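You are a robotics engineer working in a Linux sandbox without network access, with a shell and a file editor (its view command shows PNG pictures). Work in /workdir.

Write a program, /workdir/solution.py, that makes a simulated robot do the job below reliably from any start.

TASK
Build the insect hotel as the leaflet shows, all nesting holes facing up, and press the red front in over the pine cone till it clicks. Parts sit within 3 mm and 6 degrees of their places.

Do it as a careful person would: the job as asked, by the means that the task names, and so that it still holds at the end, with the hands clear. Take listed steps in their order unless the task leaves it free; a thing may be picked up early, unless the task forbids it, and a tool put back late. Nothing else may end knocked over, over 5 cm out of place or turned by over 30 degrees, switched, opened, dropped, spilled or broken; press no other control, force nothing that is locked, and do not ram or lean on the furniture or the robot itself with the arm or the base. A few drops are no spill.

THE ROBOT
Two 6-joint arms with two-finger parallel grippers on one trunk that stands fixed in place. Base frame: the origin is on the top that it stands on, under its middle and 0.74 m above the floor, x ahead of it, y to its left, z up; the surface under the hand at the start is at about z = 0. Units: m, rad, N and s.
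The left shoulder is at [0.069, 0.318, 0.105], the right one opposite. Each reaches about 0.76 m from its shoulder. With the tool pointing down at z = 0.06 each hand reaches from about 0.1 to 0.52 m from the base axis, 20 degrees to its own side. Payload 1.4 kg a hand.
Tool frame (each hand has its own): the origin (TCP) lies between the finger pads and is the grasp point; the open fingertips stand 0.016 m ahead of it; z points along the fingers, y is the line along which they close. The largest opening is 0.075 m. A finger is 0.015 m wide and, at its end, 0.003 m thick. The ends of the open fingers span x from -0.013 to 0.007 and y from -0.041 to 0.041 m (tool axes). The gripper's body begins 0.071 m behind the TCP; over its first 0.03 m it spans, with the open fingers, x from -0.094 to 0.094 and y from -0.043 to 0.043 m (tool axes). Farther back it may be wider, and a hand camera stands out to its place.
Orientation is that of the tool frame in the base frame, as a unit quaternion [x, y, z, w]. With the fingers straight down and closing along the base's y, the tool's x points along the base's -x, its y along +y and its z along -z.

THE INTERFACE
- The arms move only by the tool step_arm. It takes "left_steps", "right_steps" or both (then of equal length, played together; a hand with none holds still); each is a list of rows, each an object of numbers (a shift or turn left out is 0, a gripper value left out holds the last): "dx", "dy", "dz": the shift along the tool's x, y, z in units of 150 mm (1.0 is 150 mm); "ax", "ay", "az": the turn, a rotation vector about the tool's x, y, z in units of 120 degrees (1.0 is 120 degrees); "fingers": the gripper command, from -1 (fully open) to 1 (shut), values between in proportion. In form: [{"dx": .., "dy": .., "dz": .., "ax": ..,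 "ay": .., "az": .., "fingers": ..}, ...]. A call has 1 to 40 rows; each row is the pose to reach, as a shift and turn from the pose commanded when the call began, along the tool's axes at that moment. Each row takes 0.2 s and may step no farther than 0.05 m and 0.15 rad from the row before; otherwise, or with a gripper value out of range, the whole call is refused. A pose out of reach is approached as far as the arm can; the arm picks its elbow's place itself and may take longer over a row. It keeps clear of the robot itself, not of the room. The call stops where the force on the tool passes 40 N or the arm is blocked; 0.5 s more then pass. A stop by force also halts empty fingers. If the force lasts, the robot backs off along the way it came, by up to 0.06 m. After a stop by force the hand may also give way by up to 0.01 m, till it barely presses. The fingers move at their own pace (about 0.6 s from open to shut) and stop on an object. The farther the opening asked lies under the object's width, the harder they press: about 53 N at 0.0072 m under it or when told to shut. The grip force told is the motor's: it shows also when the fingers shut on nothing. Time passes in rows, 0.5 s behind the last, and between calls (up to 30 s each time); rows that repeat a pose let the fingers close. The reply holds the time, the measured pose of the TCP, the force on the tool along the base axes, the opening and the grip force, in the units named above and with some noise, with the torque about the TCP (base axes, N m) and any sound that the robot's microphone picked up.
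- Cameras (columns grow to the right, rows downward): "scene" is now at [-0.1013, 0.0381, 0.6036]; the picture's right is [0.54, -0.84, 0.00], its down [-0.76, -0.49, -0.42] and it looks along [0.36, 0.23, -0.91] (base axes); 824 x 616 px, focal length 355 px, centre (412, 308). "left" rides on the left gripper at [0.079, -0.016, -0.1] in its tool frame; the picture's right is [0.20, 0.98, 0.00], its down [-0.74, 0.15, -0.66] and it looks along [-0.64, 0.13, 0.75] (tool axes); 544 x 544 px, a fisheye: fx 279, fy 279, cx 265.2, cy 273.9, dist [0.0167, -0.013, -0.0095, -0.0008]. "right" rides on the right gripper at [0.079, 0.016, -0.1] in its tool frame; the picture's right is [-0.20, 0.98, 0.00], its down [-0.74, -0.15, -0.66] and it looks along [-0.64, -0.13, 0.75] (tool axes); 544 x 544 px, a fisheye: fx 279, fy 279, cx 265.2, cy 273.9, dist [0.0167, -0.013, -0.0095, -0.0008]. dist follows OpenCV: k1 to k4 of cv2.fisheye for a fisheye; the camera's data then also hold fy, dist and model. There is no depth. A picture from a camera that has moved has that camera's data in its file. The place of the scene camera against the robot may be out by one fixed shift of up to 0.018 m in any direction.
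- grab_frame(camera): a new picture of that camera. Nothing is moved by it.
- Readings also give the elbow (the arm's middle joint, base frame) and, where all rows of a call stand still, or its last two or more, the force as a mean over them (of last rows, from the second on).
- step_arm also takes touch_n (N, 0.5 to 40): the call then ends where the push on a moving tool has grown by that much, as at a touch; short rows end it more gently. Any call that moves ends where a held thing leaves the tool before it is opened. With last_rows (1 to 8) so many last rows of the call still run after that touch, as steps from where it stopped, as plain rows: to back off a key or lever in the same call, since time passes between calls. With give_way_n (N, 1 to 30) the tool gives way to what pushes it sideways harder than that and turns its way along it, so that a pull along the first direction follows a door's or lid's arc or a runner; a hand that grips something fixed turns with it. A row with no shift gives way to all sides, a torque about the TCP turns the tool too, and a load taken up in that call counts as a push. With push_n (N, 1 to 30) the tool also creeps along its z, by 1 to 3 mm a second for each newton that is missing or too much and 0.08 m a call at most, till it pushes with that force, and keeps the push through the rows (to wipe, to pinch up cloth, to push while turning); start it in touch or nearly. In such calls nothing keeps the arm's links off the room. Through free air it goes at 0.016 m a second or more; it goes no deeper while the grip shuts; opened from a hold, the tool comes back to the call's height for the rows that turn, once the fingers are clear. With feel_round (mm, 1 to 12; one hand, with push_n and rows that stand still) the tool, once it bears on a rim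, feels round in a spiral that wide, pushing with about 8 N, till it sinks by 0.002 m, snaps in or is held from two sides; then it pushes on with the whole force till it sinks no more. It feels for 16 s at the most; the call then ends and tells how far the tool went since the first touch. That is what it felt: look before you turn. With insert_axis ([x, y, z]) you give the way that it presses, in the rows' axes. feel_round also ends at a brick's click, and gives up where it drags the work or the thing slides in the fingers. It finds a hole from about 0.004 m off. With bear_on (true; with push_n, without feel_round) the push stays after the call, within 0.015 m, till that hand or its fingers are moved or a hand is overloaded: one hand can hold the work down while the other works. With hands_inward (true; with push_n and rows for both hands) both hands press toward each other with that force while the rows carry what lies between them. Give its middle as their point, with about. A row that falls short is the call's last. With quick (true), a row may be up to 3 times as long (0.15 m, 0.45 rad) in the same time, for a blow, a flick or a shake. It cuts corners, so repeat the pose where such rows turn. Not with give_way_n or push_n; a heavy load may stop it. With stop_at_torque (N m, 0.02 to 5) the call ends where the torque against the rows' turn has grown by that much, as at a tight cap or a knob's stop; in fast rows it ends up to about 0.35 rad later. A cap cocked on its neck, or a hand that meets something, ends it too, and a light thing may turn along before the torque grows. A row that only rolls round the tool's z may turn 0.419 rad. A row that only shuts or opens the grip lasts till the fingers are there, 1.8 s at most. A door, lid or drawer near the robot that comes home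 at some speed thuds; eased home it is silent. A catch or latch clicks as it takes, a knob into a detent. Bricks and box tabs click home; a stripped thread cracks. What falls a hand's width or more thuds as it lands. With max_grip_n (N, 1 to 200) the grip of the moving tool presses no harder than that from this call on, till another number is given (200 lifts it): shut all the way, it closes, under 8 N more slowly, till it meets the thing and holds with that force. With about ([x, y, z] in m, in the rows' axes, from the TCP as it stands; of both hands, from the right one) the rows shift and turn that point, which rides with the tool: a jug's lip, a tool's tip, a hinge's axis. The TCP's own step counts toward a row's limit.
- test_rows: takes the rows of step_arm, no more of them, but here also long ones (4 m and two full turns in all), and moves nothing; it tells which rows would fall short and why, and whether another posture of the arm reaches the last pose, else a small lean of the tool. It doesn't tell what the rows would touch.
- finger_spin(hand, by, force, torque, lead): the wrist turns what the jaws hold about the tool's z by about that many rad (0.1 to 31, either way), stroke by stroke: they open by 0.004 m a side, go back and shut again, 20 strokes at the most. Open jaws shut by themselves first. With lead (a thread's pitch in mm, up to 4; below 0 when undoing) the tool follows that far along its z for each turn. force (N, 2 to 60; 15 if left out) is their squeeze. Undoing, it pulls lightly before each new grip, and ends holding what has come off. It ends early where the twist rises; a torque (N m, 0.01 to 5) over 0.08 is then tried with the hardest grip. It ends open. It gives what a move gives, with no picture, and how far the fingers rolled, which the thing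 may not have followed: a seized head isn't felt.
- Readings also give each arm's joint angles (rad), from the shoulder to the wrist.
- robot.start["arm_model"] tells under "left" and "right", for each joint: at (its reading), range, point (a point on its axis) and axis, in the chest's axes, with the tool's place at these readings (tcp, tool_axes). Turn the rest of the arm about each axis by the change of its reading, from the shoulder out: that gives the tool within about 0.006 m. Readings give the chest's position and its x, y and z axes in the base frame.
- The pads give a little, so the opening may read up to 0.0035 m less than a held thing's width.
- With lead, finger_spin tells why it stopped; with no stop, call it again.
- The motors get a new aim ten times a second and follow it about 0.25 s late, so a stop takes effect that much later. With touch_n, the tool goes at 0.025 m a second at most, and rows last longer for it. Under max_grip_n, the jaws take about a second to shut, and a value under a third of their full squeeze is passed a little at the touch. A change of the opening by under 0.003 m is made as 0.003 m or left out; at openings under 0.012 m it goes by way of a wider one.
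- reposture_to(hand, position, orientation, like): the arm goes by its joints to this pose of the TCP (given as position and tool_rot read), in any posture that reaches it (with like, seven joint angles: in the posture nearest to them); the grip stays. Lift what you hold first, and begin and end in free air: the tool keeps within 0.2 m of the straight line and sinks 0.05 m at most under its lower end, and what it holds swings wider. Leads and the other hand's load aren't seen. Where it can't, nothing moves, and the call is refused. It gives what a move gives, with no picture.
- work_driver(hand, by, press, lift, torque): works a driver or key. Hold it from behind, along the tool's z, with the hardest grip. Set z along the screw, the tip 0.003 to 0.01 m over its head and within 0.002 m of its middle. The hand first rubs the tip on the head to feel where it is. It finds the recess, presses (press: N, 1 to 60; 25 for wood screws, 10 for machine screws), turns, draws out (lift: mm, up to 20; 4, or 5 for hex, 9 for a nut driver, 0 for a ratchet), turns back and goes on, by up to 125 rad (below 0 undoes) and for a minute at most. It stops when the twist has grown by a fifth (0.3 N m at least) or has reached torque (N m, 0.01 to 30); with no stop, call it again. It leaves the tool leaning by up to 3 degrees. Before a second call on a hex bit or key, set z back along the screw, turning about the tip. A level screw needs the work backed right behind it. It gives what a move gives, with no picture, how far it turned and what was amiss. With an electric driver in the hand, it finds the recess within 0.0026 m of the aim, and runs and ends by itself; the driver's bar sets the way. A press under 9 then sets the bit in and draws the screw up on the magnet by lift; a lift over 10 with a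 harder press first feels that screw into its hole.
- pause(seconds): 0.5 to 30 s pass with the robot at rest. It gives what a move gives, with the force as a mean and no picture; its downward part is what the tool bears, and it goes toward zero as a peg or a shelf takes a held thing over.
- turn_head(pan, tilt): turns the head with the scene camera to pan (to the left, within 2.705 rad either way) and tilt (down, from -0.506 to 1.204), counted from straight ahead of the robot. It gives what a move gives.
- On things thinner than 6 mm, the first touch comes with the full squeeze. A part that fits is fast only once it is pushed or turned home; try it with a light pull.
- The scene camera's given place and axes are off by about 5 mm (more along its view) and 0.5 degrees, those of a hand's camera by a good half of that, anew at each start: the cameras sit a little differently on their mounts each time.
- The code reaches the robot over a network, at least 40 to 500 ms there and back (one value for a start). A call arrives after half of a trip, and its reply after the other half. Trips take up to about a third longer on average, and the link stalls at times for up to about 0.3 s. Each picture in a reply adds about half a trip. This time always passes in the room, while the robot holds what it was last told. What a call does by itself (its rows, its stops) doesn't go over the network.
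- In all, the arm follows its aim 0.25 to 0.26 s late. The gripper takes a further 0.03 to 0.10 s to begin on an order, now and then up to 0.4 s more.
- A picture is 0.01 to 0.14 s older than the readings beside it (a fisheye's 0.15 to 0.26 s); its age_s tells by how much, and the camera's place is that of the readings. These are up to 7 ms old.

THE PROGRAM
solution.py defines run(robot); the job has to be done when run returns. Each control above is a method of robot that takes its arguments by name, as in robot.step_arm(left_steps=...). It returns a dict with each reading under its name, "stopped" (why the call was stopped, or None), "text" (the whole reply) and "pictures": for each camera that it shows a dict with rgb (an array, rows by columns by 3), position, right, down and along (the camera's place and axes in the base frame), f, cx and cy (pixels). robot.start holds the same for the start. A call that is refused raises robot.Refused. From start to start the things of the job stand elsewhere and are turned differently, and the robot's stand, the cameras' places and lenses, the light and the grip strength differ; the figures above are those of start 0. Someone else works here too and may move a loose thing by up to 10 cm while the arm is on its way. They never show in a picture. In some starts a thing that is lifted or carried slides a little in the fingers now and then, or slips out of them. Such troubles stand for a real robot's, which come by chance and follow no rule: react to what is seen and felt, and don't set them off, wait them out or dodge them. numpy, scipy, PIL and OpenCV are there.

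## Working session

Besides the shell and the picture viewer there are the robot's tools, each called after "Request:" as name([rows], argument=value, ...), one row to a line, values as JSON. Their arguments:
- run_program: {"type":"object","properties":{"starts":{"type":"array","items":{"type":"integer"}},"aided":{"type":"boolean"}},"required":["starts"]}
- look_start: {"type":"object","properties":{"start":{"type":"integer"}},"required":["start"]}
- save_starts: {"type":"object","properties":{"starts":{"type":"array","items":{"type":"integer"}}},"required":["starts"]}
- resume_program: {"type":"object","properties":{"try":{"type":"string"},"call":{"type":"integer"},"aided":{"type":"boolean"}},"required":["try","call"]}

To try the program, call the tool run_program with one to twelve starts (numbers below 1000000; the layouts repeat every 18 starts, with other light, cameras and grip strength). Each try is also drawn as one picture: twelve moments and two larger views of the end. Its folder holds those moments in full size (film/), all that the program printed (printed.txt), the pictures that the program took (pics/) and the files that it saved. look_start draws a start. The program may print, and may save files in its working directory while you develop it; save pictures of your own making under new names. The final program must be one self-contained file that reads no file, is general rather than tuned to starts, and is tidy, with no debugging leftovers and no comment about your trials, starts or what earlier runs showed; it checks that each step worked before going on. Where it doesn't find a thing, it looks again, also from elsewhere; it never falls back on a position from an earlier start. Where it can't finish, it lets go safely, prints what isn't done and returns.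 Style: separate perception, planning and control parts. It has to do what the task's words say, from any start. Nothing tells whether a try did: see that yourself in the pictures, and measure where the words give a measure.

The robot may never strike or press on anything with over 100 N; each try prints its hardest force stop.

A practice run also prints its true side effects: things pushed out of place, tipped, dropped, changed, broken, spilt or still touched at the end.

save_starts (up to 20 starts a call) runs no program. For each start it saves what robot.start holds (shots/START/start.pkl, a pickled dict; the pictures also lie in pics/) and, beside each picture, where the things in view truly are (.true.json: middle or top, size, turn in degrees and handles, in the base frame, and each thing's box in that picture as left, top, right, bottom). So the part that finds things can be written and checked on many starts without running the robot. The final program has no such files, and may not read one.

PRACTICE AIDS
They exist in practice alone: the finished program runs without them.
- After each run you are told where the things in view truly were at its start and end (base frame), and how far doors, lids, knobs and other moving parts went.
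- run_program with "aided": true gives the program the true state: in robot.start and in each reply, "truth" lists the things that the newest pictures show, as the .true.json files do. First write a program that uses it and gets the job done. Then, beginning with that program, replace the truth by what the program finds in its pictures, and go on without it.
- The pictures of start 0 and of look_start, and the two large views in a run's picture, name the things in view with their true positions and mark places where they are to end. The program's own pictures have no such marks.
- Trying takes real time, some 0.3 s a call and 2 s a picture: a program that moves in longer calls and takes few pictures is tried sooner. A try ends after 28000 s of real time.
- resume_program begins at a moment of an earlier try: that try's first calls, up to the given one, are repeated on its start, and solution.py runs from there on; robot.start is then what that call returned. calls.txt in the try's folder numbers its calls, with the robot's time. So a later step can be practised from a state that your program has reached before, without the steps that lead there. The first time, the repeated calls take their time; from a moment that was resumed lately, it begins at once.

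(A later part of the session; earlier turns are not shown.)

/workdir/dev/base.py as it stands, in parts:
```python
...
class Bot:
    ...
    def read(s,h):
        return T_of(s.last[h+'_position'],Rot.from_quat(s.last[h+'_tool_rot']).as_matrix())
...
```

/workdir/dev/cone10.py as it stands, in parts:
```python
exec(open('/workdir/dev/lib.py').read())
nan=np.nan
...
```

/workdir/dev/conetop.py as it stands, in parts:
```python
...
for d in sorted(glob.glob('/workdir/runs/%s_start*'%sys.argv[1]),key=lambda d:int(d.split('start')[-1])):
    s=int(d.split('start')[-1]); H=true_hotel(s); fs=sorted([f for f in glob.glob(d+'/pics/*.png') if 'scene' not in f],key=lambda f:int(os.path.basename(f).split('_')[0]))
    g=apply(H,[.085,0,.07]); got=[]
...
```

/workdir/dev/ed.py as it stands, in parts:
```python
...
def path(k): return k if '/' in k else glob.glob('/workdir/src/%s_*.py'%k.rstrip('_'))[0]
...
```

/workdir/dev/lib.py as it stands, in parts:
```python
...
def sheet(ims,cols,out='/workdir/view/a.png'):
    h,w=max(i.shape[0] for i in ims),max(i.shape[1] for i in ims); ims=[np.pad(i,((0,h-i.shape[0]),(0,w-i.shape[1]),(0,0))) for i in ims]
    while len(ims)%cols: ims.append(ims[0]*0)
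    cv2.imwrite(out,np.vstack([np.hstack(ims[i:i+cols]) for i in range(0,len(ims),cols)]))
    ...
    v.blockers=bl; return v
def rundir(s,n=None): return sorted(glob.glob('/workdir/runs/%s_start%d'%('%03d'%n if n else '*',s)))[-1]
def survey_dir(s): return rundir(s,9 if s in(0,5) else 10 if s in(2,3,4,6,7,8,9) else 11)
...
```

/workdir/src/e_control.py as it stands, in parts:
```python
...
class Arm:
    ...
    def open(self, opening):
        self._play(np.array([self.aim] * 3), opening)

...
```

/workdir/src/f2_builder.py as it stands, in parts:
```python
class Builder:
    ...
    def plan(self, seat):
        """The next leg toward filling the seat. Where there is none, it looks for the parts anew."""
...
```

```bash
cd /workdir; grep -v '# dev$' src/f2_builder.py | sed -n 1,330p
```

```text
class Builder:
    """Takes the parts and puts them into the hotel."""

    def __init__(self, shop, lookout):
        self.shop, self.lookout, self.scene = shop, lookout, shop.scene
        self.goal, self.regrips = None, 0

    def build(self):
        """Fills the seats in their order, trying anew after each mishap."""
        legs = collections.Counter()
        while self.scene.empty_seats():
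            seat = self.scene.empty_seats()[0]
            legs[seat] += 1
            if legs[seat] > 18:
                raise Mishap(f"every try with the {seat.kind.name} went wrong")
            leg = self.plan(seat)
            try:
                if leg.station is None:
                    self.pick(leg)
                    self.insert(leg, seat)
                elif leg.width:
                    self.pick(leg)
                    self.put_down(leg.arm, leg.station @ leg.symmetry)
                else:
                    self.shove(leg)
            except Mishap as mishap:
                self.recover(leg.arm)
                if isinstance(mishap, Jam):
                    self.check_neighbours(seat)

    def plan(self, seat):
        """The next leg toward filling the seat. Where there is none, it looks for the parts anew."""
        kind = seat.kind
        for _ in range(3):
            with contextlib.suppress(Mishap):
                if self.lookout.last_seen or not self.scene.loose(kind):
                    self.lookout.survey()
                leg = self.scene.loose(kind) and self.next_leg(seat)
                if leg:
                    return leg
            for thing in self.scene.loose(kind):
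                self.lookout.forget(thing)
        raise Mishap(f"no {kind.name} is to be found within reach")

    def next_leg(self, seat):
        strays = [thing for thing in self.scene.loose() if self.scene.is_at_the_hotel(thing)]
        for stray in strays:
            is_in_the_way = stray.kind is not seat.kind and stray.troubles < 6
            leg = is_in_the_way and self.planner(stray.kind).aside(stray, stray.position)
            if leg:
                return leg
        things = [stray for stray in strays if stray.kind is seat.kind][:1] or self.scene.loose(seat.kind)
        leg = self.planner(seat.kind).toward(seat, things)
        unclear = [thing for thing in ([leg.thing] if leg else things) if not thing.ends_known]
        if unclear and self.lookout.find_ends(unclear[0]):
            return self.next_leg(seat)
        if unclear:
            leg = self.planner(seat.kind).aside(unclear[0], unclear[0].position)
        if seat.kind is CONE and things[0].pose[2, 2] < 0.9 and (not leg or leg.station is None):
            leg = self.set_cone_aside(things[0])
        leg = leg or self.make_room(things)
        if not leg and np.ptp(things[0].corners[:, 2]) < 45 * MM and not seat.kind.round:
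            leg = self.planner(seat.kind).shove(things[0])
        return leg

    def planner(self, kind):
        return Planner(self.scene, self.shop.arms, self.shop.obstacles, kind)

    def set_cone_aside(self, thing):
        """A leg that takes the lying cone to a station, or None. If need be, it is taken as the ball it nearly is."""
        leg = self.planner(CONE).aside(thing, self.scene.hotel[:3, 3])
        if not leg:
            thing.pose, thing.ends_known = shift(*thing.position), False
            leg = self.planner(CONE).aside(thing, self.scene.hotel[:3, 3])
        return leg

    def make_room(self, things):
        """A leg that takes away the nearest neighbour of things that the hands can't get at, or None."""
        pairs = [(np.linalg.norm(other.position - thing.position), thing, other)
                 for thing, other in itertools.product(things, self.scene.loose()) if other is not thing]
        for distance, thing, other in sorted(pairs, key=lambda pair: pair[0]):
            leg = distance < Planner.ELBOW_ROOM and self.planner(other.kind).aside(other, thing.position)
            if leg:
                return leg
        return None

    def reachable(self, arm, tool, rises):
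        """The first of the poses so much higher than this one that the arm reaches."""
        for rise in rises:
            if arm.kinematics.margin(arm.model.angles(shift(z=rise) @ tool)) > 0.01:
                return shift(z=rise) @ tool
        raise Mishap("a pose is out of reach")

    def go_to(self, arm, tool, rises, opening=None):
        self.goal = tool
        self.shop.travel(arm, arm.model.angles(self.reachable(arm, tool, rises)), opening)

    def approach(self, leg):
        """Measures the part from above and brings the fingers to it. Returns their pose there, and that above."""
        arm, thing = leg.arm, leg.thing
        thing.troubles += 1
        self.go_to(arm, hovering(scooping(thing.pose @ leg.grasp), thing.corners), (0.02, 0.01, 0), leg.opening)
        self.lookout.look_closely(arm, thing)
        tool = scooping(thing.pose @ leg.grasp)
        hover = hovering(tool, thing.corners)
        arm.glide([hover], 6 * MM)
        arm.settle(hover, PINCH[:3, 3], 1.5 * MM)
        arm.glide(shift(z=-5 * MM) @ [drawn_back(tool), tool] if leg.is_scoop else [tool], 5 * MM)
        if gap(arm.tool, tool)[0] > 9 * MM:
            arm.glide([hover], 6 * MM)
            raise Mishap(f"the fingers don't get down to the {thing.kind.name}")
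        return tool, hover

    def shove(self, leg):
        """Pushes the part toward its station as long as it gives way. Where it has got to must then be seen."""
        arm, thing = leg.arm, leg.thing
        start, hover = self.approach(leg)
        way = (leg.station[:3, 3] - thing.position) * [1, 1, 0]
        for share in (0.25, 0.5, 0.75, 1):
            arm.glide([shift(*share * way) @ start], 4 * MM)
            moved = (arm.tool - start)[:3, 3] * [1, 1, 0]
            if np.linalg.norm(moved - share * way) > 15 * MM:
                break
        thing.pose = shift(*moved) @ thing.pose
        self.lookout.forget(thing)
        back = shift(*moved - 8 * MM * unit(way))
        arm.glide([back @ start, self.reachable(arm, back @ hover, (0.02, 0.01, 0))], 6 * MM)

    def pick(self, leg):
        self.take(leg, *self.approach(leg))

    def take(self, leg, tool, hover):
        """Shuts the fingers, which are about at the pose `tool`, on the part and lifts it."""
        arm, thing = leg.arm, leg.thing
        arm.shut(thing.kind.squeeze * (2 if leg.is_scoop else 1))
        if not -5 * MM < arm.opening - leg.width < 3.5 * MM:
            feels_a_key = thing.kind is BOARD and abs(arm.opening - leg.width - 7 * MM) < 2 * MM
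            arm.open(leg.opening)
            arm.glide([hover], 6 * MM)
            if feels_a_key and thing.pose[2, 2] > 0.9 and not self.scene.is_in_a_stand(thing.pose):
                thing.pose = thing.pose @ turn(1, np.pi)
            else:
                self.lookout.forget(thing)
            raise Mishap(f"the fingers didn't close on the {thing.kind.name}")
        arm.held, arm.grip = thing, inverse(arm.tool) @ tool @ inverse(leg.grasp)
        arm.grip[1, 3] = inverse(leg.grasp)[1, 3]
        origin, depth = thing.pose, self.depth_of_grip(arm)
        self.lift(arm)
        self.lookout.look_in_hand(arm, self.shop.hand_view(arm))
        if self.depth_of_grip(arm) < min(depth, 0) - 3.5 * MM and not leg.is_scoop and thing.troubles < 3:
            self.lower(arm, origin)
            self.let_go(arm)
            raise Mishap(f"the {thing.kind.name} has slid nearly out of the fingers")

    def depth_of_grip(self, arm):
        """How far within the load the fingers pinch it."""
        return -arm.held.kind.shape.distance((inverse(arm.grip) @ PINCH)[:3, 3])

    def clearance(self, arm):
        """How far the load could sink before it touches something."""
        points = apply(arm.tool @ arm.grip, arm.held.kind.shape.points)
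        return self.shop.obstacles(arm, arm.held).headroom(points, 1) + 4 * MM

    def lift(self, arm):
        """Raises the load straight up until it is clear of its neighbours."""
        rise = max(25 * MM, 12 * MM - self.clearance(arm))
        arm.glide([self.reachable(arm, arm.tool, np.linspace(rise, 0, 8))], 6 * MM)
        self.check_hold(arm)

    def check_hold(self, arm):
        if arm.has_lost_its_load():
            thing, arm.held = arm.held, None
            thing.pose = arm.tool @ arm.grip
            self.lookout.forget(thing)
            raise Mishap(f"the {thing.kind.name} slipped out of the fingers")

    def carry(self, arm, pose):
        """Brings the load to this pose or a little below."""
        self.go_to(arm, pose @ inverse(arm.grip), (0, -0.005, -0.01))
        self.check_hold(arm)

    def put_down(self, arm, pose):
        thing = arm.held
        self.carry(arm, shift(z=25 * MM) @ pose)
        is_seen = self.lookout.look_in_hand(arm, self.shop.hand_view(arm))
        self.lower(arm, pose)
        self.let_go(arm)
        thing.troubles -= 1
        if not is_seen or thing.kind is CONE:
            self.lookout.forget(thing)

    def lower(self, arm, pose):
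        """Lowers the load toward this pose until the ground holds it back, and takes the push off."""
        for height in MM * np.array([12, -4, -8, -12]):
            arm.glide([shift(z=height) @ pose @ inverse(arm.grip)])
            if height < 0 and (arm.tool @ arm.grip)[2, 3] > pose[2, 3] + height + 2.5 * MM:
                break
        arm.relax()
        self.check_hold(arm)
        arm.held.pose = pose

    def grip_anew(self, leg):
        """Stands the load on the table and moves the fingers to where they were meant to have it."""
        arm, thing = leg.arm, leg.thing
        self.regrips += 1
        station = self.planner(thing.kind).refuge(arm)
        if station is not None:
            self.carry(arm, shift(z=25 * MM) @ station)
            self.lower(arm, station)
            thing.pose, arm.held = arm.tool @ arm.grip, None
            tool = thing.pose @ leg.grasp
            tool[2, 3] = arm.tool[2, 3]
            arm.open(arm.opening + 8 * MM)
            arm.glide([tool])
            arm.settle(tool, PINCH[:3, 3], 0.8 * MM)
            self.take(leg, tool, hovering(tool, thing.corners))

    def let_go(self, arm, by=Planner.RELEASE):
        """Opens the fingers just a little, so that they keep the part from toppling, and draws them off."""
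        hover, arm.held = hovering(arm.tool, arm.held.corners), None
        arm.open(arm.opening + 2 * MM + by)
        way = [self.reachable(arm, hover, rises) for rises in ((0, -0.005, -0.01), (0.02, 0.01, 0, -0.005, -0.01))]
        arm.glide(way, 5 * MM)

    def recover(self, arm):
        """After a mishap, notes where it happened and sets down what the hand holds."""
        with contextlib.suppress(Mishap):
            if arm.held:
                self.check_hold(arm)
            if not self.lookout.last_seen:
                arm.setbacks.append(self.goal)
        for _ in range(3):
            station = arm.held and self.planner(arm.held.kind).refuge(arm)
            try:
                if station is not None:
                    arm.held.troubles += 1
                    self.put_down(arm, station)
            except Mishap:
                arm.setbacks.append(self.goal)
        if arm.held:
            self.set_down_on_the_spot(arm)

    def set_down_on_the_spot(self, arm):
        with contextlib.suppress(Mishap):
            arm.glide([self.reachable(arm, arm.tool, np.linspace(-max(self.clearance(arm), 0), 0, 8))])
        arm.held.pose = arm.tool @ arm.grip
        self.lookout.forget(arm.held)
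        with contextlib.suppress(Mishap):
            self.let_go(arm)

    def insert(self, leg, seat):
        arm, thing = leg.arm, leg.thing
        for _ in range(3):
            self.carry(arm, self.scene.hotel @ seat.above @ leg.symmetry)
            if not thing.kind.scaly:
                arm.shut()
            view = self.shop.hand_view(arm)
            if not self.lookout.look_in_hand(arm, view):
                raise Mishap(f"the {thing.kind.name} has shifted in the fingers")
            hotel, arm.sounds = self.lookout.look_at_hotel(view), ""
            if (self.stand_cone if thing.kind is CONE else self.lead_in)(leg, seat, hotel):
                if thing.kind is not FRONT or self.press_home(arm):
                    break
            self.lift(arm)
        else:
            raise Jam(f"the {thing.kind.name} doesn't go in")
        thing.pose, thing.seat = self.scene.hotel @ seat.pose @ leg.symmetry, seat
        with contextlib.suppress(Mishap):
            self.let_go(arm, 2 * MM if thing.kind is CONE else Planner.RELEASE)
        self.check_seat(thing, [self.shop.hand_view(arm)])

    def check_seat(self, thing, views):
        """Looks whether the part sits in its seat. If it sits badly and can be taken again, it counts as loose."""
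        if thing.kind is CONE:
            pose = self.lookout.look_down_on_cone(thing)
        else:
            pose = self.lookout.look_into_hotel(thing, views)
        if pose is None:
            self.lookout.forget(thing)
            raise Mishap(f"the {thing.kind.name} isn't in its place")
        if not self.scene.sits_well(thing, pose) and thing.kind is not FRONT and thing.troubles < 5:
            thing.pose = pose
            if thing.kind is not CONE and self.planner(thing.kind).toward(thing.seat, [thing]):
                thing.seat = None
                raise Mishap(f"the {thing.kind.name} sits badly")

    def check_neighbours(self, seat):
        """Looks whether a part beside this seat has shifted into the way."""
        neighbours, views = [thing for thing in self.scene.things if thing.seat and thing.kind in (TUBE, BLOCK, BUNDLE)
                             and gap(thing.seat.pose, seat.pose)[0] < 42 * MM], []
        if neighbours:
            self.lookout.look_anew(neighbours[0].position, views)
        for thing in neighbours if views else ():
            with contextlib.suppress(Mishap):
                self.check_seat(thing, views)

    def lead_in(self, leg, seat, hotel):
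        """Takes the load along the seat's way and down. Tells whether it went in."""
        arm, holding = leg.arm, leg.symmetry @ inverse(leg.arm.grip)
        lead, way, home = (inverse(holding) @ seat.lead)[:3, 3], hotel @ seat.way @ holding, hotel @ seat.home @ holding
        frames = arm.model.frames(np.nan_to_num(arm.model.angles(self.scene.hotel @ seat.pose @ holding))[None])
        room = headroom(frames, arm.opening + 2 * MM + Planner.RELEASE, self.shop.obstacles(arm, arm.held))[0]
        if -room > seat.drop + 8 * MM:
            raise Mishap("the fingers have no room in the hotel")
        end = shift(z=np.clip(-room, -2 * MM, seat.drop)) @ home

        def has_reached(tool, or_under=-1.0):
            self.check_hold(arm)
            return apply(arm.tool, lead)[2] < max(max(apply(tool, lead)[2], apply(home, lead)[2]) + 4.5 * MM, or_under)

        def is_over_its_place(tolerance):
            return np.linalg.norm((apply(arm.tool, lead) - apply(hotel @ seat.pose @ holding, lead))[:2]) < tolerance

        arm.glide(way[:1], 4 * MM)
        arm.settle(way[0], lead)
        if np.linalg.norm(apply(arm.tool, lead) - apply(way[0], lead)) > 5 * MM:
            return False
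        arm.glide(way[1:], 2.5 * MM)
        if not has_reached(way[-1], or_under=hotel[2, 3] + (RIM - 7) * MM):
            return False
        arm.glide([end], 4 * MM)
        falls_from = apply(home, lead)[2] + seat.drop + 8 * MM if seat.kind is TUBE else -1.0
        for _ in range(3):
            if not has_reached(end, or_under=falls_from) and is_over_its_place(9 * MM):
                self.jiggle(arm, end)
        return has_reached(end, or_under=falls_from) and is_over_its_place(5.5 * MM)

    def stand_cone(self, leg, seat, hotel):
```

```bash
cd /workdir; cat > dev/seq.py <<'EOF'
exec(open('/workdir/dev/lib.py').read())
# seq.py RUNDIR FROM TO [size] [scene] : contact sheet of the pictures
d='/workdir/runs/'+sys.argv[1]; a,b=int(sys.argv[2]),int(sys.argv[3]); S=int(sys.argv[4]) if len(sys.argv)>4 else 240
fs=sorted([f for f in glob.glob(d+'/pics/*.png') if a<=int(os.path.basename(f).split('_')[0])<=b and ('scene' not in f or len(sys.argv)>5)],key=lambda f:int(os.path.basename(f).split('_')[0]))
ims=[]
for f in fs:
    im=cv2.imread(f); im=im[:,104:720] if 'scene' in f else im[:440,52:492]
    o=cv2.resize(im,(S,S),interpolation=cv2.INTER_AREA); cv2.putText(o,os.path.basename(f)[:-4],(4,14),0,.5,(0,255,255),1); ims.append(o)
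sheet(ims,min(len(ims),1920//S))
EOF
python dev/seq.py 043_start161 471 650 240 s; grep -v '# dev$' src/d2_planner.py
```

```text
def way_up(tools):
    """The direction nearest to straight up in which open fingers come off what lies between them."""
    closing = tools[..., :3, 1]
    return unit([0, 0, 1] - closing * closing[..., 2:])


def hovering(tools, corners):
    """The tool poses, drawn back along their way up till the fingertips are clear of a part with these corners."""
    up = way_up(tools)[..., None, :]
    height = np.sum(corners * up, axis=-1).max(axis=-1) - np.sum(apply(tools, FINGERTIPS) * up, axis=-1).min(axis=-1)
    drawn = tools.copy()
    drawn[..., :3, 3] += up[..., 0, :] * (height[..., None] + 12 * MM)
    return drawn


SCOOPS = np.array([np.eye(4)] + [shift(0, 12 * MM * side, 10 * MM) @ turn(0, -25 * DEG * side)
                                 @ shift(0, -40 * MM * side, -16 * MM) for side in SIDES])


def lower_finger(tools):
    """The side (1 or -1) of the finger that is right under the other one, or 0."""
    return -(tools[..., 2, 1] / 0.9).astype(int)


def scooping(tools):
    """The tool poses for grasps that may be level, at the edge of a board that lies on its key.

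    There the hand slants and opens fully, so that its lower finger goes under the edge and tips the board up.
    """
    return tools @ SCOOPS[lower_finger(tools)]


def drawn_back(tools):
    """Where scooping tools start to slide along the ground."""
    drawn = tools.copy()
    drawn[..., :2, 3] -= 16 * MM * tools[..., :2, 2]
    return drawn


def flanking(point, normal):
    """Tool poses with the tips of the shut fingers at this point and a flank of them facing along the level normal."""
    yaw = np.arctan2(normal[1], normal[0])
    tools = np.array([turn(2, yaw + side * np.pi / 2) @ turn(1, np.pi + pitch * DEG)
                      for side in SIDES for pitch in range(-40, 50, 10)])
    tips = apply(tools, FINGERTIPS)
    tools[:, :3, 3] = point - np.column_stack([tips[..., :2].mean(axis=1), tips[..., 2].min(axis=1)])
    return tools


class Leg:
    """One carry: the arm takes the thing with `grasp` (the tool in the thing's axes), opened to `opening`.

    It brings it to the pose `station` on the table, or else into its seat; either turned by `symmetry`.
    With a `width` of zero, the shut fingers only shove it there.
    """

    def __init__(self, thing, arm, grasp, width, opening, station, symmetry):
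        self.thing, self.arm, self.grasp, self.width = thing, arm, grasp, width
        self.is_scoop = lower_finger(thing.pose @ grasp) != 0
        self.opening = FULL_OPENING if self.is_scoop else opening
        self.station, self.symmetry = station, symmetry


class Planner:
    """Chooses part, arm and grasp, by way of stations on the table where no one grasp does it all.

    Its cost tables have the axes arm, pose, symmetry and grasp.
    """

    CLEARANCES, RELEASE, ELBOW_ROOM, REGRASP = (18 * MM, 8 * MM), 6 * MM, 0.16, 2.5

    def __init__(self, scene, arms, obstacles, kind):
        self.scene, self.arms, self.obstacles, self.kind = scene, arms, obstacles, kind

    def _costs(self, arm, poses, tools, openings, obstacles, seat=None):
        """What it costs the arm to hold the part in each pose with that tool pose, and to open the fingers there."""
        way = [tools, hovering(tools, apply(poses, self.kind.shape.corners))]
        if seat:
            way += [self.scene.hotel @ step @ inverse(poses[0]) @ tools for step in (seat.above, seat.way[-1])]
        postures = np.array([arm.model.angles(step, 2) for step in way])
        margin, ease = arm.kinematics.margin(postures).min(axis=0), leeway(arm, postures).min(axis=0)
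        frames = arm.model.frames(np.nan_to_num(postures[0]))
        drop = np.maximum(-headroom(frames, openings, obstacles), 0)
        if seat and seat.hand is not None:
            drop = np.where(gap(tools, self.scene.hotel @ seat.hand)[1] < 3 * DEG, 0.0, 1.0)
        crowding = np.clip((-headroom(frames, openings, obstacles, True) - drop) / (10 * MM), 0, 1)
        costs = np.maximum(1 - ease / 0.25, 0) ** 2 + np.maximum(0.04 - ease, 0) / 0.025 + 6 * (ease < 0)
        costs += drop / (15 * MM if seat else 0.6 * MM) + 0.5 * crowding
        costs += 1 + tools[:, 2, 2] + 3 * np.abs(tools[:, 2, 1])
        if seat and self.kind is FRONT:
            costs += np.linalg.norm(frames[:, 3:5, :2, 3] - tools[:, None, :2, 3], axis=2).sum(axis=1) / 0.1
        if seat and self.kind in (BOARD, BLOCK):
            costs += 1.5 * self.REGRASP * (tools[:, 2, 2] > -np.cos(36 * DEG))
        for setback in arm.setbacks:
            distance = np.linalg.norm(tools[:, :2, 3] - setback[:2, 3], axis=1)
            costs += 3 * np.exp(-(distance / 0.025) ** 2 - (gap(tools, setback)[1] / 0.35) ** 2)
        return np.where((margin > 0.04) & (ease > -0.12) & (drop <= (seat.drop if seat else 3 * MM)), costs, np.inf)

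    def _table(self, poses, clearance, without=None, seat=None):
        """The costs of all grasps of the part in these poses, with the fingers opened by so much."""
        kind = self.kind
        tools = poses[:, None, None] @ (kind.symmetries[:, None] @ kind.grasps)
        costs = np.full((len(self.arms), *tools.shape[:3]), np.inf)
        scoops = (lower_finger(tools) != 0) & kind.at_thin_edge & (without is not None)
        tools[scoops] = scooping(tools[scoops])
        for arm, table in zip(self.arms, costs):
            chosen = np.argwhere((tools[..., 2, 2] < -0.3)
                                 & (scoops | (np.abs(tools[..., 2, 1]) < (0.75 if without else 0.55))))
            chosen = chosen[arm.kinematics.margin(arm.kinematics.angles(tools[tuple(chosen.T)])) > -0.03]
            obstacles = self.obstacles(arm, without)
            for first in range(0, len(chosen), 1000):
                index = pose, _, grasp = tuple(chosen[first:first + 1000].T)
                openings = np.where(scoops[index], FULL_OPENING,
                                    np.minimum(kind.widths[grasp] + clearance, FULL_OPENING))
                table[index] = self._costs(arm, poses[pose], tools[index], openings, obstacles, seat)
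            index = np.nonzero(scoops & np.isfinite(table))
            if len(index[0]):
                at_start = self._costs(arm, poses[index[0]], drawn_back(tools[index]), FULL_OPENING, obstacles)
                table[index] = np.maximum(table[index], at_start)
        return costs

    def _stations(self, without=None):
        """Poses in which the part can be put down on free and even ground."""
        kind, obstacles = self.kind, Obstacles(self.scene.bodies(without))
        places = apply(self.scene.jig, grid(*WORK_AREA, 0.015))
        places[:, 2] = self.scene.ground(places)
        reach = np.min([np.linalg.norm(places[:, :2] - arm.kinematics.base[:2], axis=1) for arm in self.arms], axis=0)
        places = places[(reach > 0.17) & (reach < 0.42) & (places[:, 2] < (MAT_TOP + 1) * MM)]
        stations = []
        for rest in kind.rests:
            turns = len(kind.symmetries) if rest is UPRIGHT else 1
            for yaw in np.arange(0, 360 / turns, 30) * DEG:
                pose = shift(z=-apply(rest, kind.shape.corners)[:, 2].min()) @ turn(2, yaw) @ rest
                footprint = places[:, None] + apply(pose, kind.inside) * 1.15
                free = places[(obstacles.height(footprint, 3).max(axis=1) < places[:, 2] + 2 * MM)
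                              & (np.abs(self.scene.off_the_mat(footprint)).min(axis=1) > 10 * MM)
                              & (np.ptp(self.scene.ground(footprint), axis=1) == 0)]
                if len(free):
                    middle = np.linalg.norm(free - [0.2, 0, 0], axis=1).argmin()
                    stations += [make_pose(place) @ pose
                                 for place in free[spread_out(free, middle, 40 if turns > 2 else 14)]]
        return np.reshape(stations, (-1, 4, 4))

    def _remoteness(self, poses):
        """The cost of being far from the table's middle, since a part that falls there may roll out of reach."""
        return np.linalg.norm(poses[:, :3, 3] - apply(self.scene.jig, [0.04, 0, 0]), axis=1) / 0.2

    def _best_leg(self, things, targets, stations):
        """The cheapest leg and its cost, given the cost table of the places to go to: the seat, then the stations."""
        best, least = None, np.inf
        onward = targets.min(axis=(1, 2))[:, None, None] + self.kind.grasp_costs
        for thing, (narrow, clearance) in itertools.product(things, enumerate(self.CLEARANCES)):
            costs = self._table(thing.pose[None], clearance, thing) + onward + 0.7 * narrow + thing.troubles
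            if costs.min() < least:
                least = costs.min()
                arm, _, symmetry, grasp = np.unravel_index(costs.argmin(), costs.shape)
                target, turned = np.unravel_index(targets[arm, ..., grasp].argmin(), targets.shape[1:3])
                symmetry, width = self.kind.symmetries[symmetry], self.kind.widths[grasp]
                opening, station = min(width + clearance, FULL_OPENING), stations[target - 1] if target else None
                best = Leg(thing, self.arms[arm], symmetry @ self.kind.grasps[grasp], width, opening, station,
                           self.kind.symmetries[turned] @ inverse(symmetry))
        return best, least

    def toward(self, seat, things):
        """The first leg of the best way to get one of these things into the seat, or None."""
        only = things[0] if len(things) == 1 else None
        targets = into_seat = self._table((self.scene.hotel @ seat.pose)[None], self.RELEASE, only, seat)
        leg, cost = self._best_leg(things, into_seat, None)
        if cost > self.REGRASP + 1:
            stations = self._stations()
            at_stations = self._table(stations, self.CLEARANCES[0])
            for _ in range(4):
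                onward = at_stations + targets.min(axis=(1, 2))[:, None, None] + self.kind.grasp_costs
                targets = np.hstack([into_seat, at_stations + onward.min(axis=(0, 2, 3))[:, None, None] + self.REGRASP])
            leg, cost = self._best_leg(things, targets, stations)
        return leg

    def aside(self, thing, place):
        """A leg that only takes this part well away from a place, or None."""
        stations = self._stations()
        stations = stations[np.linalg.norm(stations[:, :3, 3] - place, axis=1) > self.ELBOW_ROOM]
        costs = self._table(np.array([thing.pose, *stations]), self.CLEARANCES[0])
        costs[:, 0] = np.inf
        costs[:, 1:] += (self.REGRASP * (1 - stations[:, 2, 2]) + self._remoteness(stations) / 2)[:, None, None]
        return self._best_leg([thing], costs, stations)[0]

    def shove(self, thing):
        """For a flat part that no hand can take, a leg that shoves it to where one is likely to, or None."""
        obstacles, points = Obstacles(self.scene.bodies(thing)), apply(thing.pose, self.kind.shape.points)
        ground, best, least = self.scene.ground(thing.position[None])[0], None, np.inf
        axes = [unit(side * axis * [1, 1, 0]) for axis in thing.pose[:3, :3].T for side in SIDES if abs(axis[2]) < 0.5]
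        for normal, offset, length in itertools.product(axes, (-0.025, 0, 0.025), (0.05, 0.1, 0.15)):
            behind = ((points - thing.position) @ normal).min() - 12 * MM
            start = thing.position + behind * normal + offset * np.cross([0, 0, 1], normal)
            moves = np.outer(np.linspace(0, length, 16), unit(thing.position - start))
            track = apply(inverse(self.scene.jig), thing.position + moves)[:, :2]
            outside = np.abs(track - np.clip(track, *WORK_AREA.T)).sum(axis=1)
            if outside[-1] > outside[0] or obstacles.headroom(points + moves[4:, None], 0).min() < -4 * MM:
                continue
            goal = shift(*moves[-1, :2], self.scene.ground(thing.position + moves[-1:])[0] - ground) @ thing.pose
            doubts = nudged(goal, [[0, 0, 0, 0, 0, yaw] for yaw in (-0.2, 0, 0.2)])
            grasping = self._table(doubts, self.CLEARANCES[0], thing).min(axis=(0, 2, 3))
            onward = np.minimum(grasping, 12).mean() + 5 * length
            tools = flanking(np.append(start[:2], ground + 4 * MM), normal)
            for arm in self.arms if onward < least else ():
                room = self.obstacles(arm, thing)
                costs = onward + np.max([self._costs(arm, thing.pose[None], shift(*move) @ tools, 0.0, room)
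                                         for move in moves[::3]], axis=0)
                if costs.min() < least:
                    least, grasp = costs.min(), inverse(thing.pose) @ tools[costs.argmin()]
                    best = Leg(thing, arm, grasp, 0.0, 0.0, goal, np.eye(4))
        return best

    def refuge(self, arm):
        """A station at which the arm can put down what it holds, or None."""
        poses = (self._stations(arm.held)[:, None] @ self.kind.symmetries).reshape(-1, 4, 4)
        poses = poses[(poses @ inverse(arm.grip))[:, 2, 2] < -0.3]
        opening = min(arm.opening + self.CLEARANCES[0], FULL_OPENING)
        costs = self._costs(arm, poses, poses @ inverse(arm.grip), opening, self.obstacles(arm, arm.held))
        costs += self._remoteness(poses)
        return poses[costs.argmin()] if np.isfinite(costs).any() else None
```

View /workdir/view/a.png

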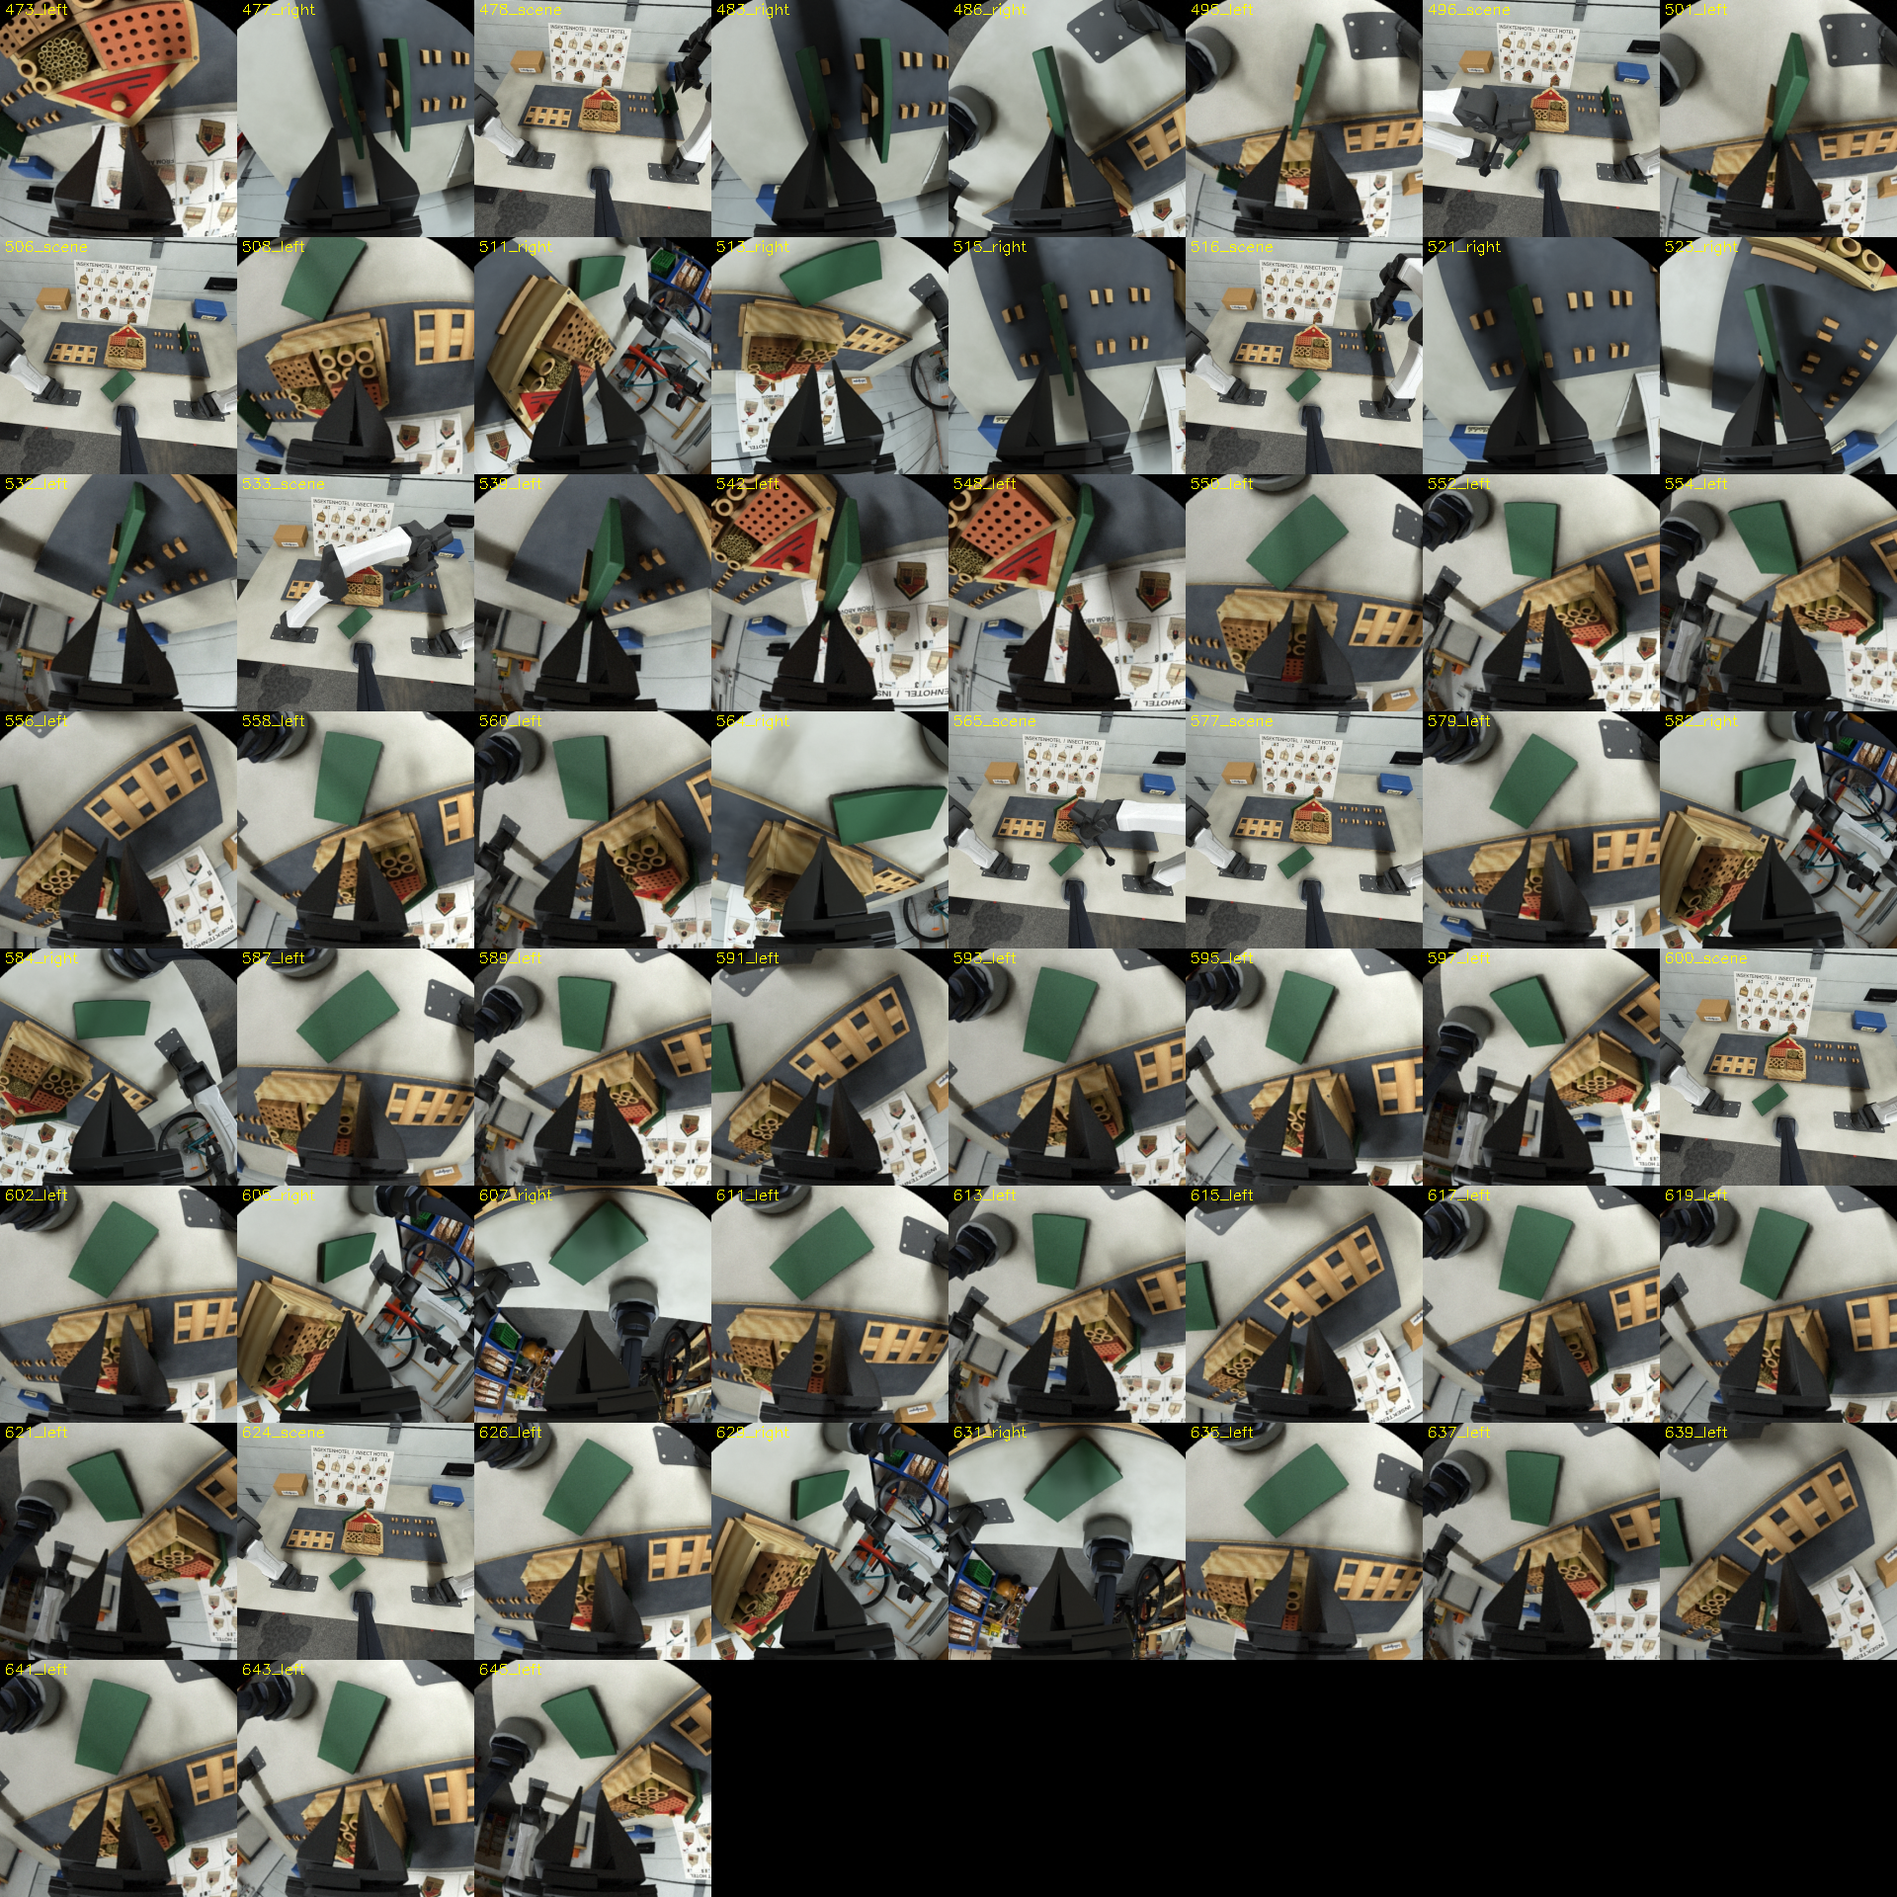

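```bash
cd /workdir
python dev/seq.py 043_start163 455 692 192; cat dev/t12.py; cat dev/t11.py; grep -n "WORK_AREA" src/*.py | cut -c1-200
```

```text
import sys
ARGS=sys.argv[1:]
exec(open('/workdir/dev/t11.py').read())
def story(shop,th,seat,tag):
    sc=shop.scene; sc.things.append(th); PL=Planner(sc,shop.arms,shop.obstacles,th.kind); o=_fmt(th.pose); t=time.time()
    for k in range(4):
        leg=PL.toward(seat,[th])
        if leg: o+=' -> %s %s'%(leg.arm.hand,'scoop' if leg.is_scoop else 'grasp'); break
        t1=time.time(); leg=PL.shove(th)
        if leg is None: o+=' NONE'; break
        tool=th.pose@leg.grasp
        o+=' shove %s by %s p%d (%.0fs)'%(leg.arm.hand,((leg.station-th.pose)[:2,3]*1e3).round(),np.degrees(np.arccos(-tool[2,2])),time.time()-t1)
        th.pose=keydown(sc,*leg.station[:2,3],yaw_of(leg.station))
    print(tag,o,'%.0fs'%(time.time()-t),flush=True); sc.things.remove(th)
rng=np.random.default_rng(int(ARGS[0]))
shop=shop_for(5,18)
if ARGS[0]=='0': story(shop,Thing(BOARD,keydown(shop.scene,.232,-.202,-59*DEG)),SEATS[18],5)
for s in map(int,ARGS[1:]):
    shop=shop_for(s,18); sc=shop.scene; n=0
    while n<5:
        x,y,a=rng.uniform(.12,.48),rng.uniform(-.5,.5),rng.uniform(0,2*np.pi)
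        p=keydown(sc,x,y,a)
        if p[2,3]>.026 or sc.occupied(apply(p,BOARD.shape.points),-0.001*0).sum()>3: continue
        PL=Planner(sc,shop.arms,shop.obstacles,BOARD); th=Thing(BOARD,p)
        if np.isfinite(PL._table(p[None],18*MM,th)).any(): continue
        n+=1; story(shop,th,SEATS[18],s)
import sys
sys.argv=['x','none']
exec(open('/workdir/dev/t4.py').read())
def keydown(sc,x,y,yaw):
    pose=level_pose(x,y,0,yaw)@ON_ITS_FACE
    pose[2,3]=max(sc.ground(apply(pose,BOARD.shape.points)).max()+.0043,sc.ground(apply(pose,BOARD.shape.solids[1].corners)).max()+.0113); return pose
if __name__=='x' and os.environ.get('M'):
  for s in (5,1,6):
    shop=shop_for(s,18); sc=shop.scene; PL=Planner(sc,shop.arms,shop.obstacles,BOARD); print('layout',s,sc.jig[:2,3])
    ob={a:shop.obstacles(a) for a in shop.arms}; PL.obstacles=lambda a,w:ob[a]
    ys=np.arange(.5,-.56,-.05); print('     ',' '.join('%3d'%round(y*100) for y in ys))
    for x in np.arange(.5,.09,-.04):
        row=[]
        for y in ys:
            if HOTEL_BULK.distance(apply(inverse(sc.hotel),[x,y,.03]))<.06: row.append('  H'); continue
            T=PL._table(np.array([keydown(sc,x,y,a*DEG) for a in range(0,360,30)]),18*MM,True)
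            row.append('%3d'%np.isfinite(T).any(axis=(0,2,3)).sum())
        print('%5.2f'%x,' '.join(row),flush=True)
src/b_kit.py:95:WORK_AREA = np.array([(-0.2, 0.2), (-0.545, 0.5)])
src/d2_planner.py:127:        places = apply(self.scene.jig, grid(*WORK_AREA, 0.015))
src/d2_planner.py:200:            outside = np.abs(track - np.clip(track, *WORK_AREA.T)).sum(axis=1)
```

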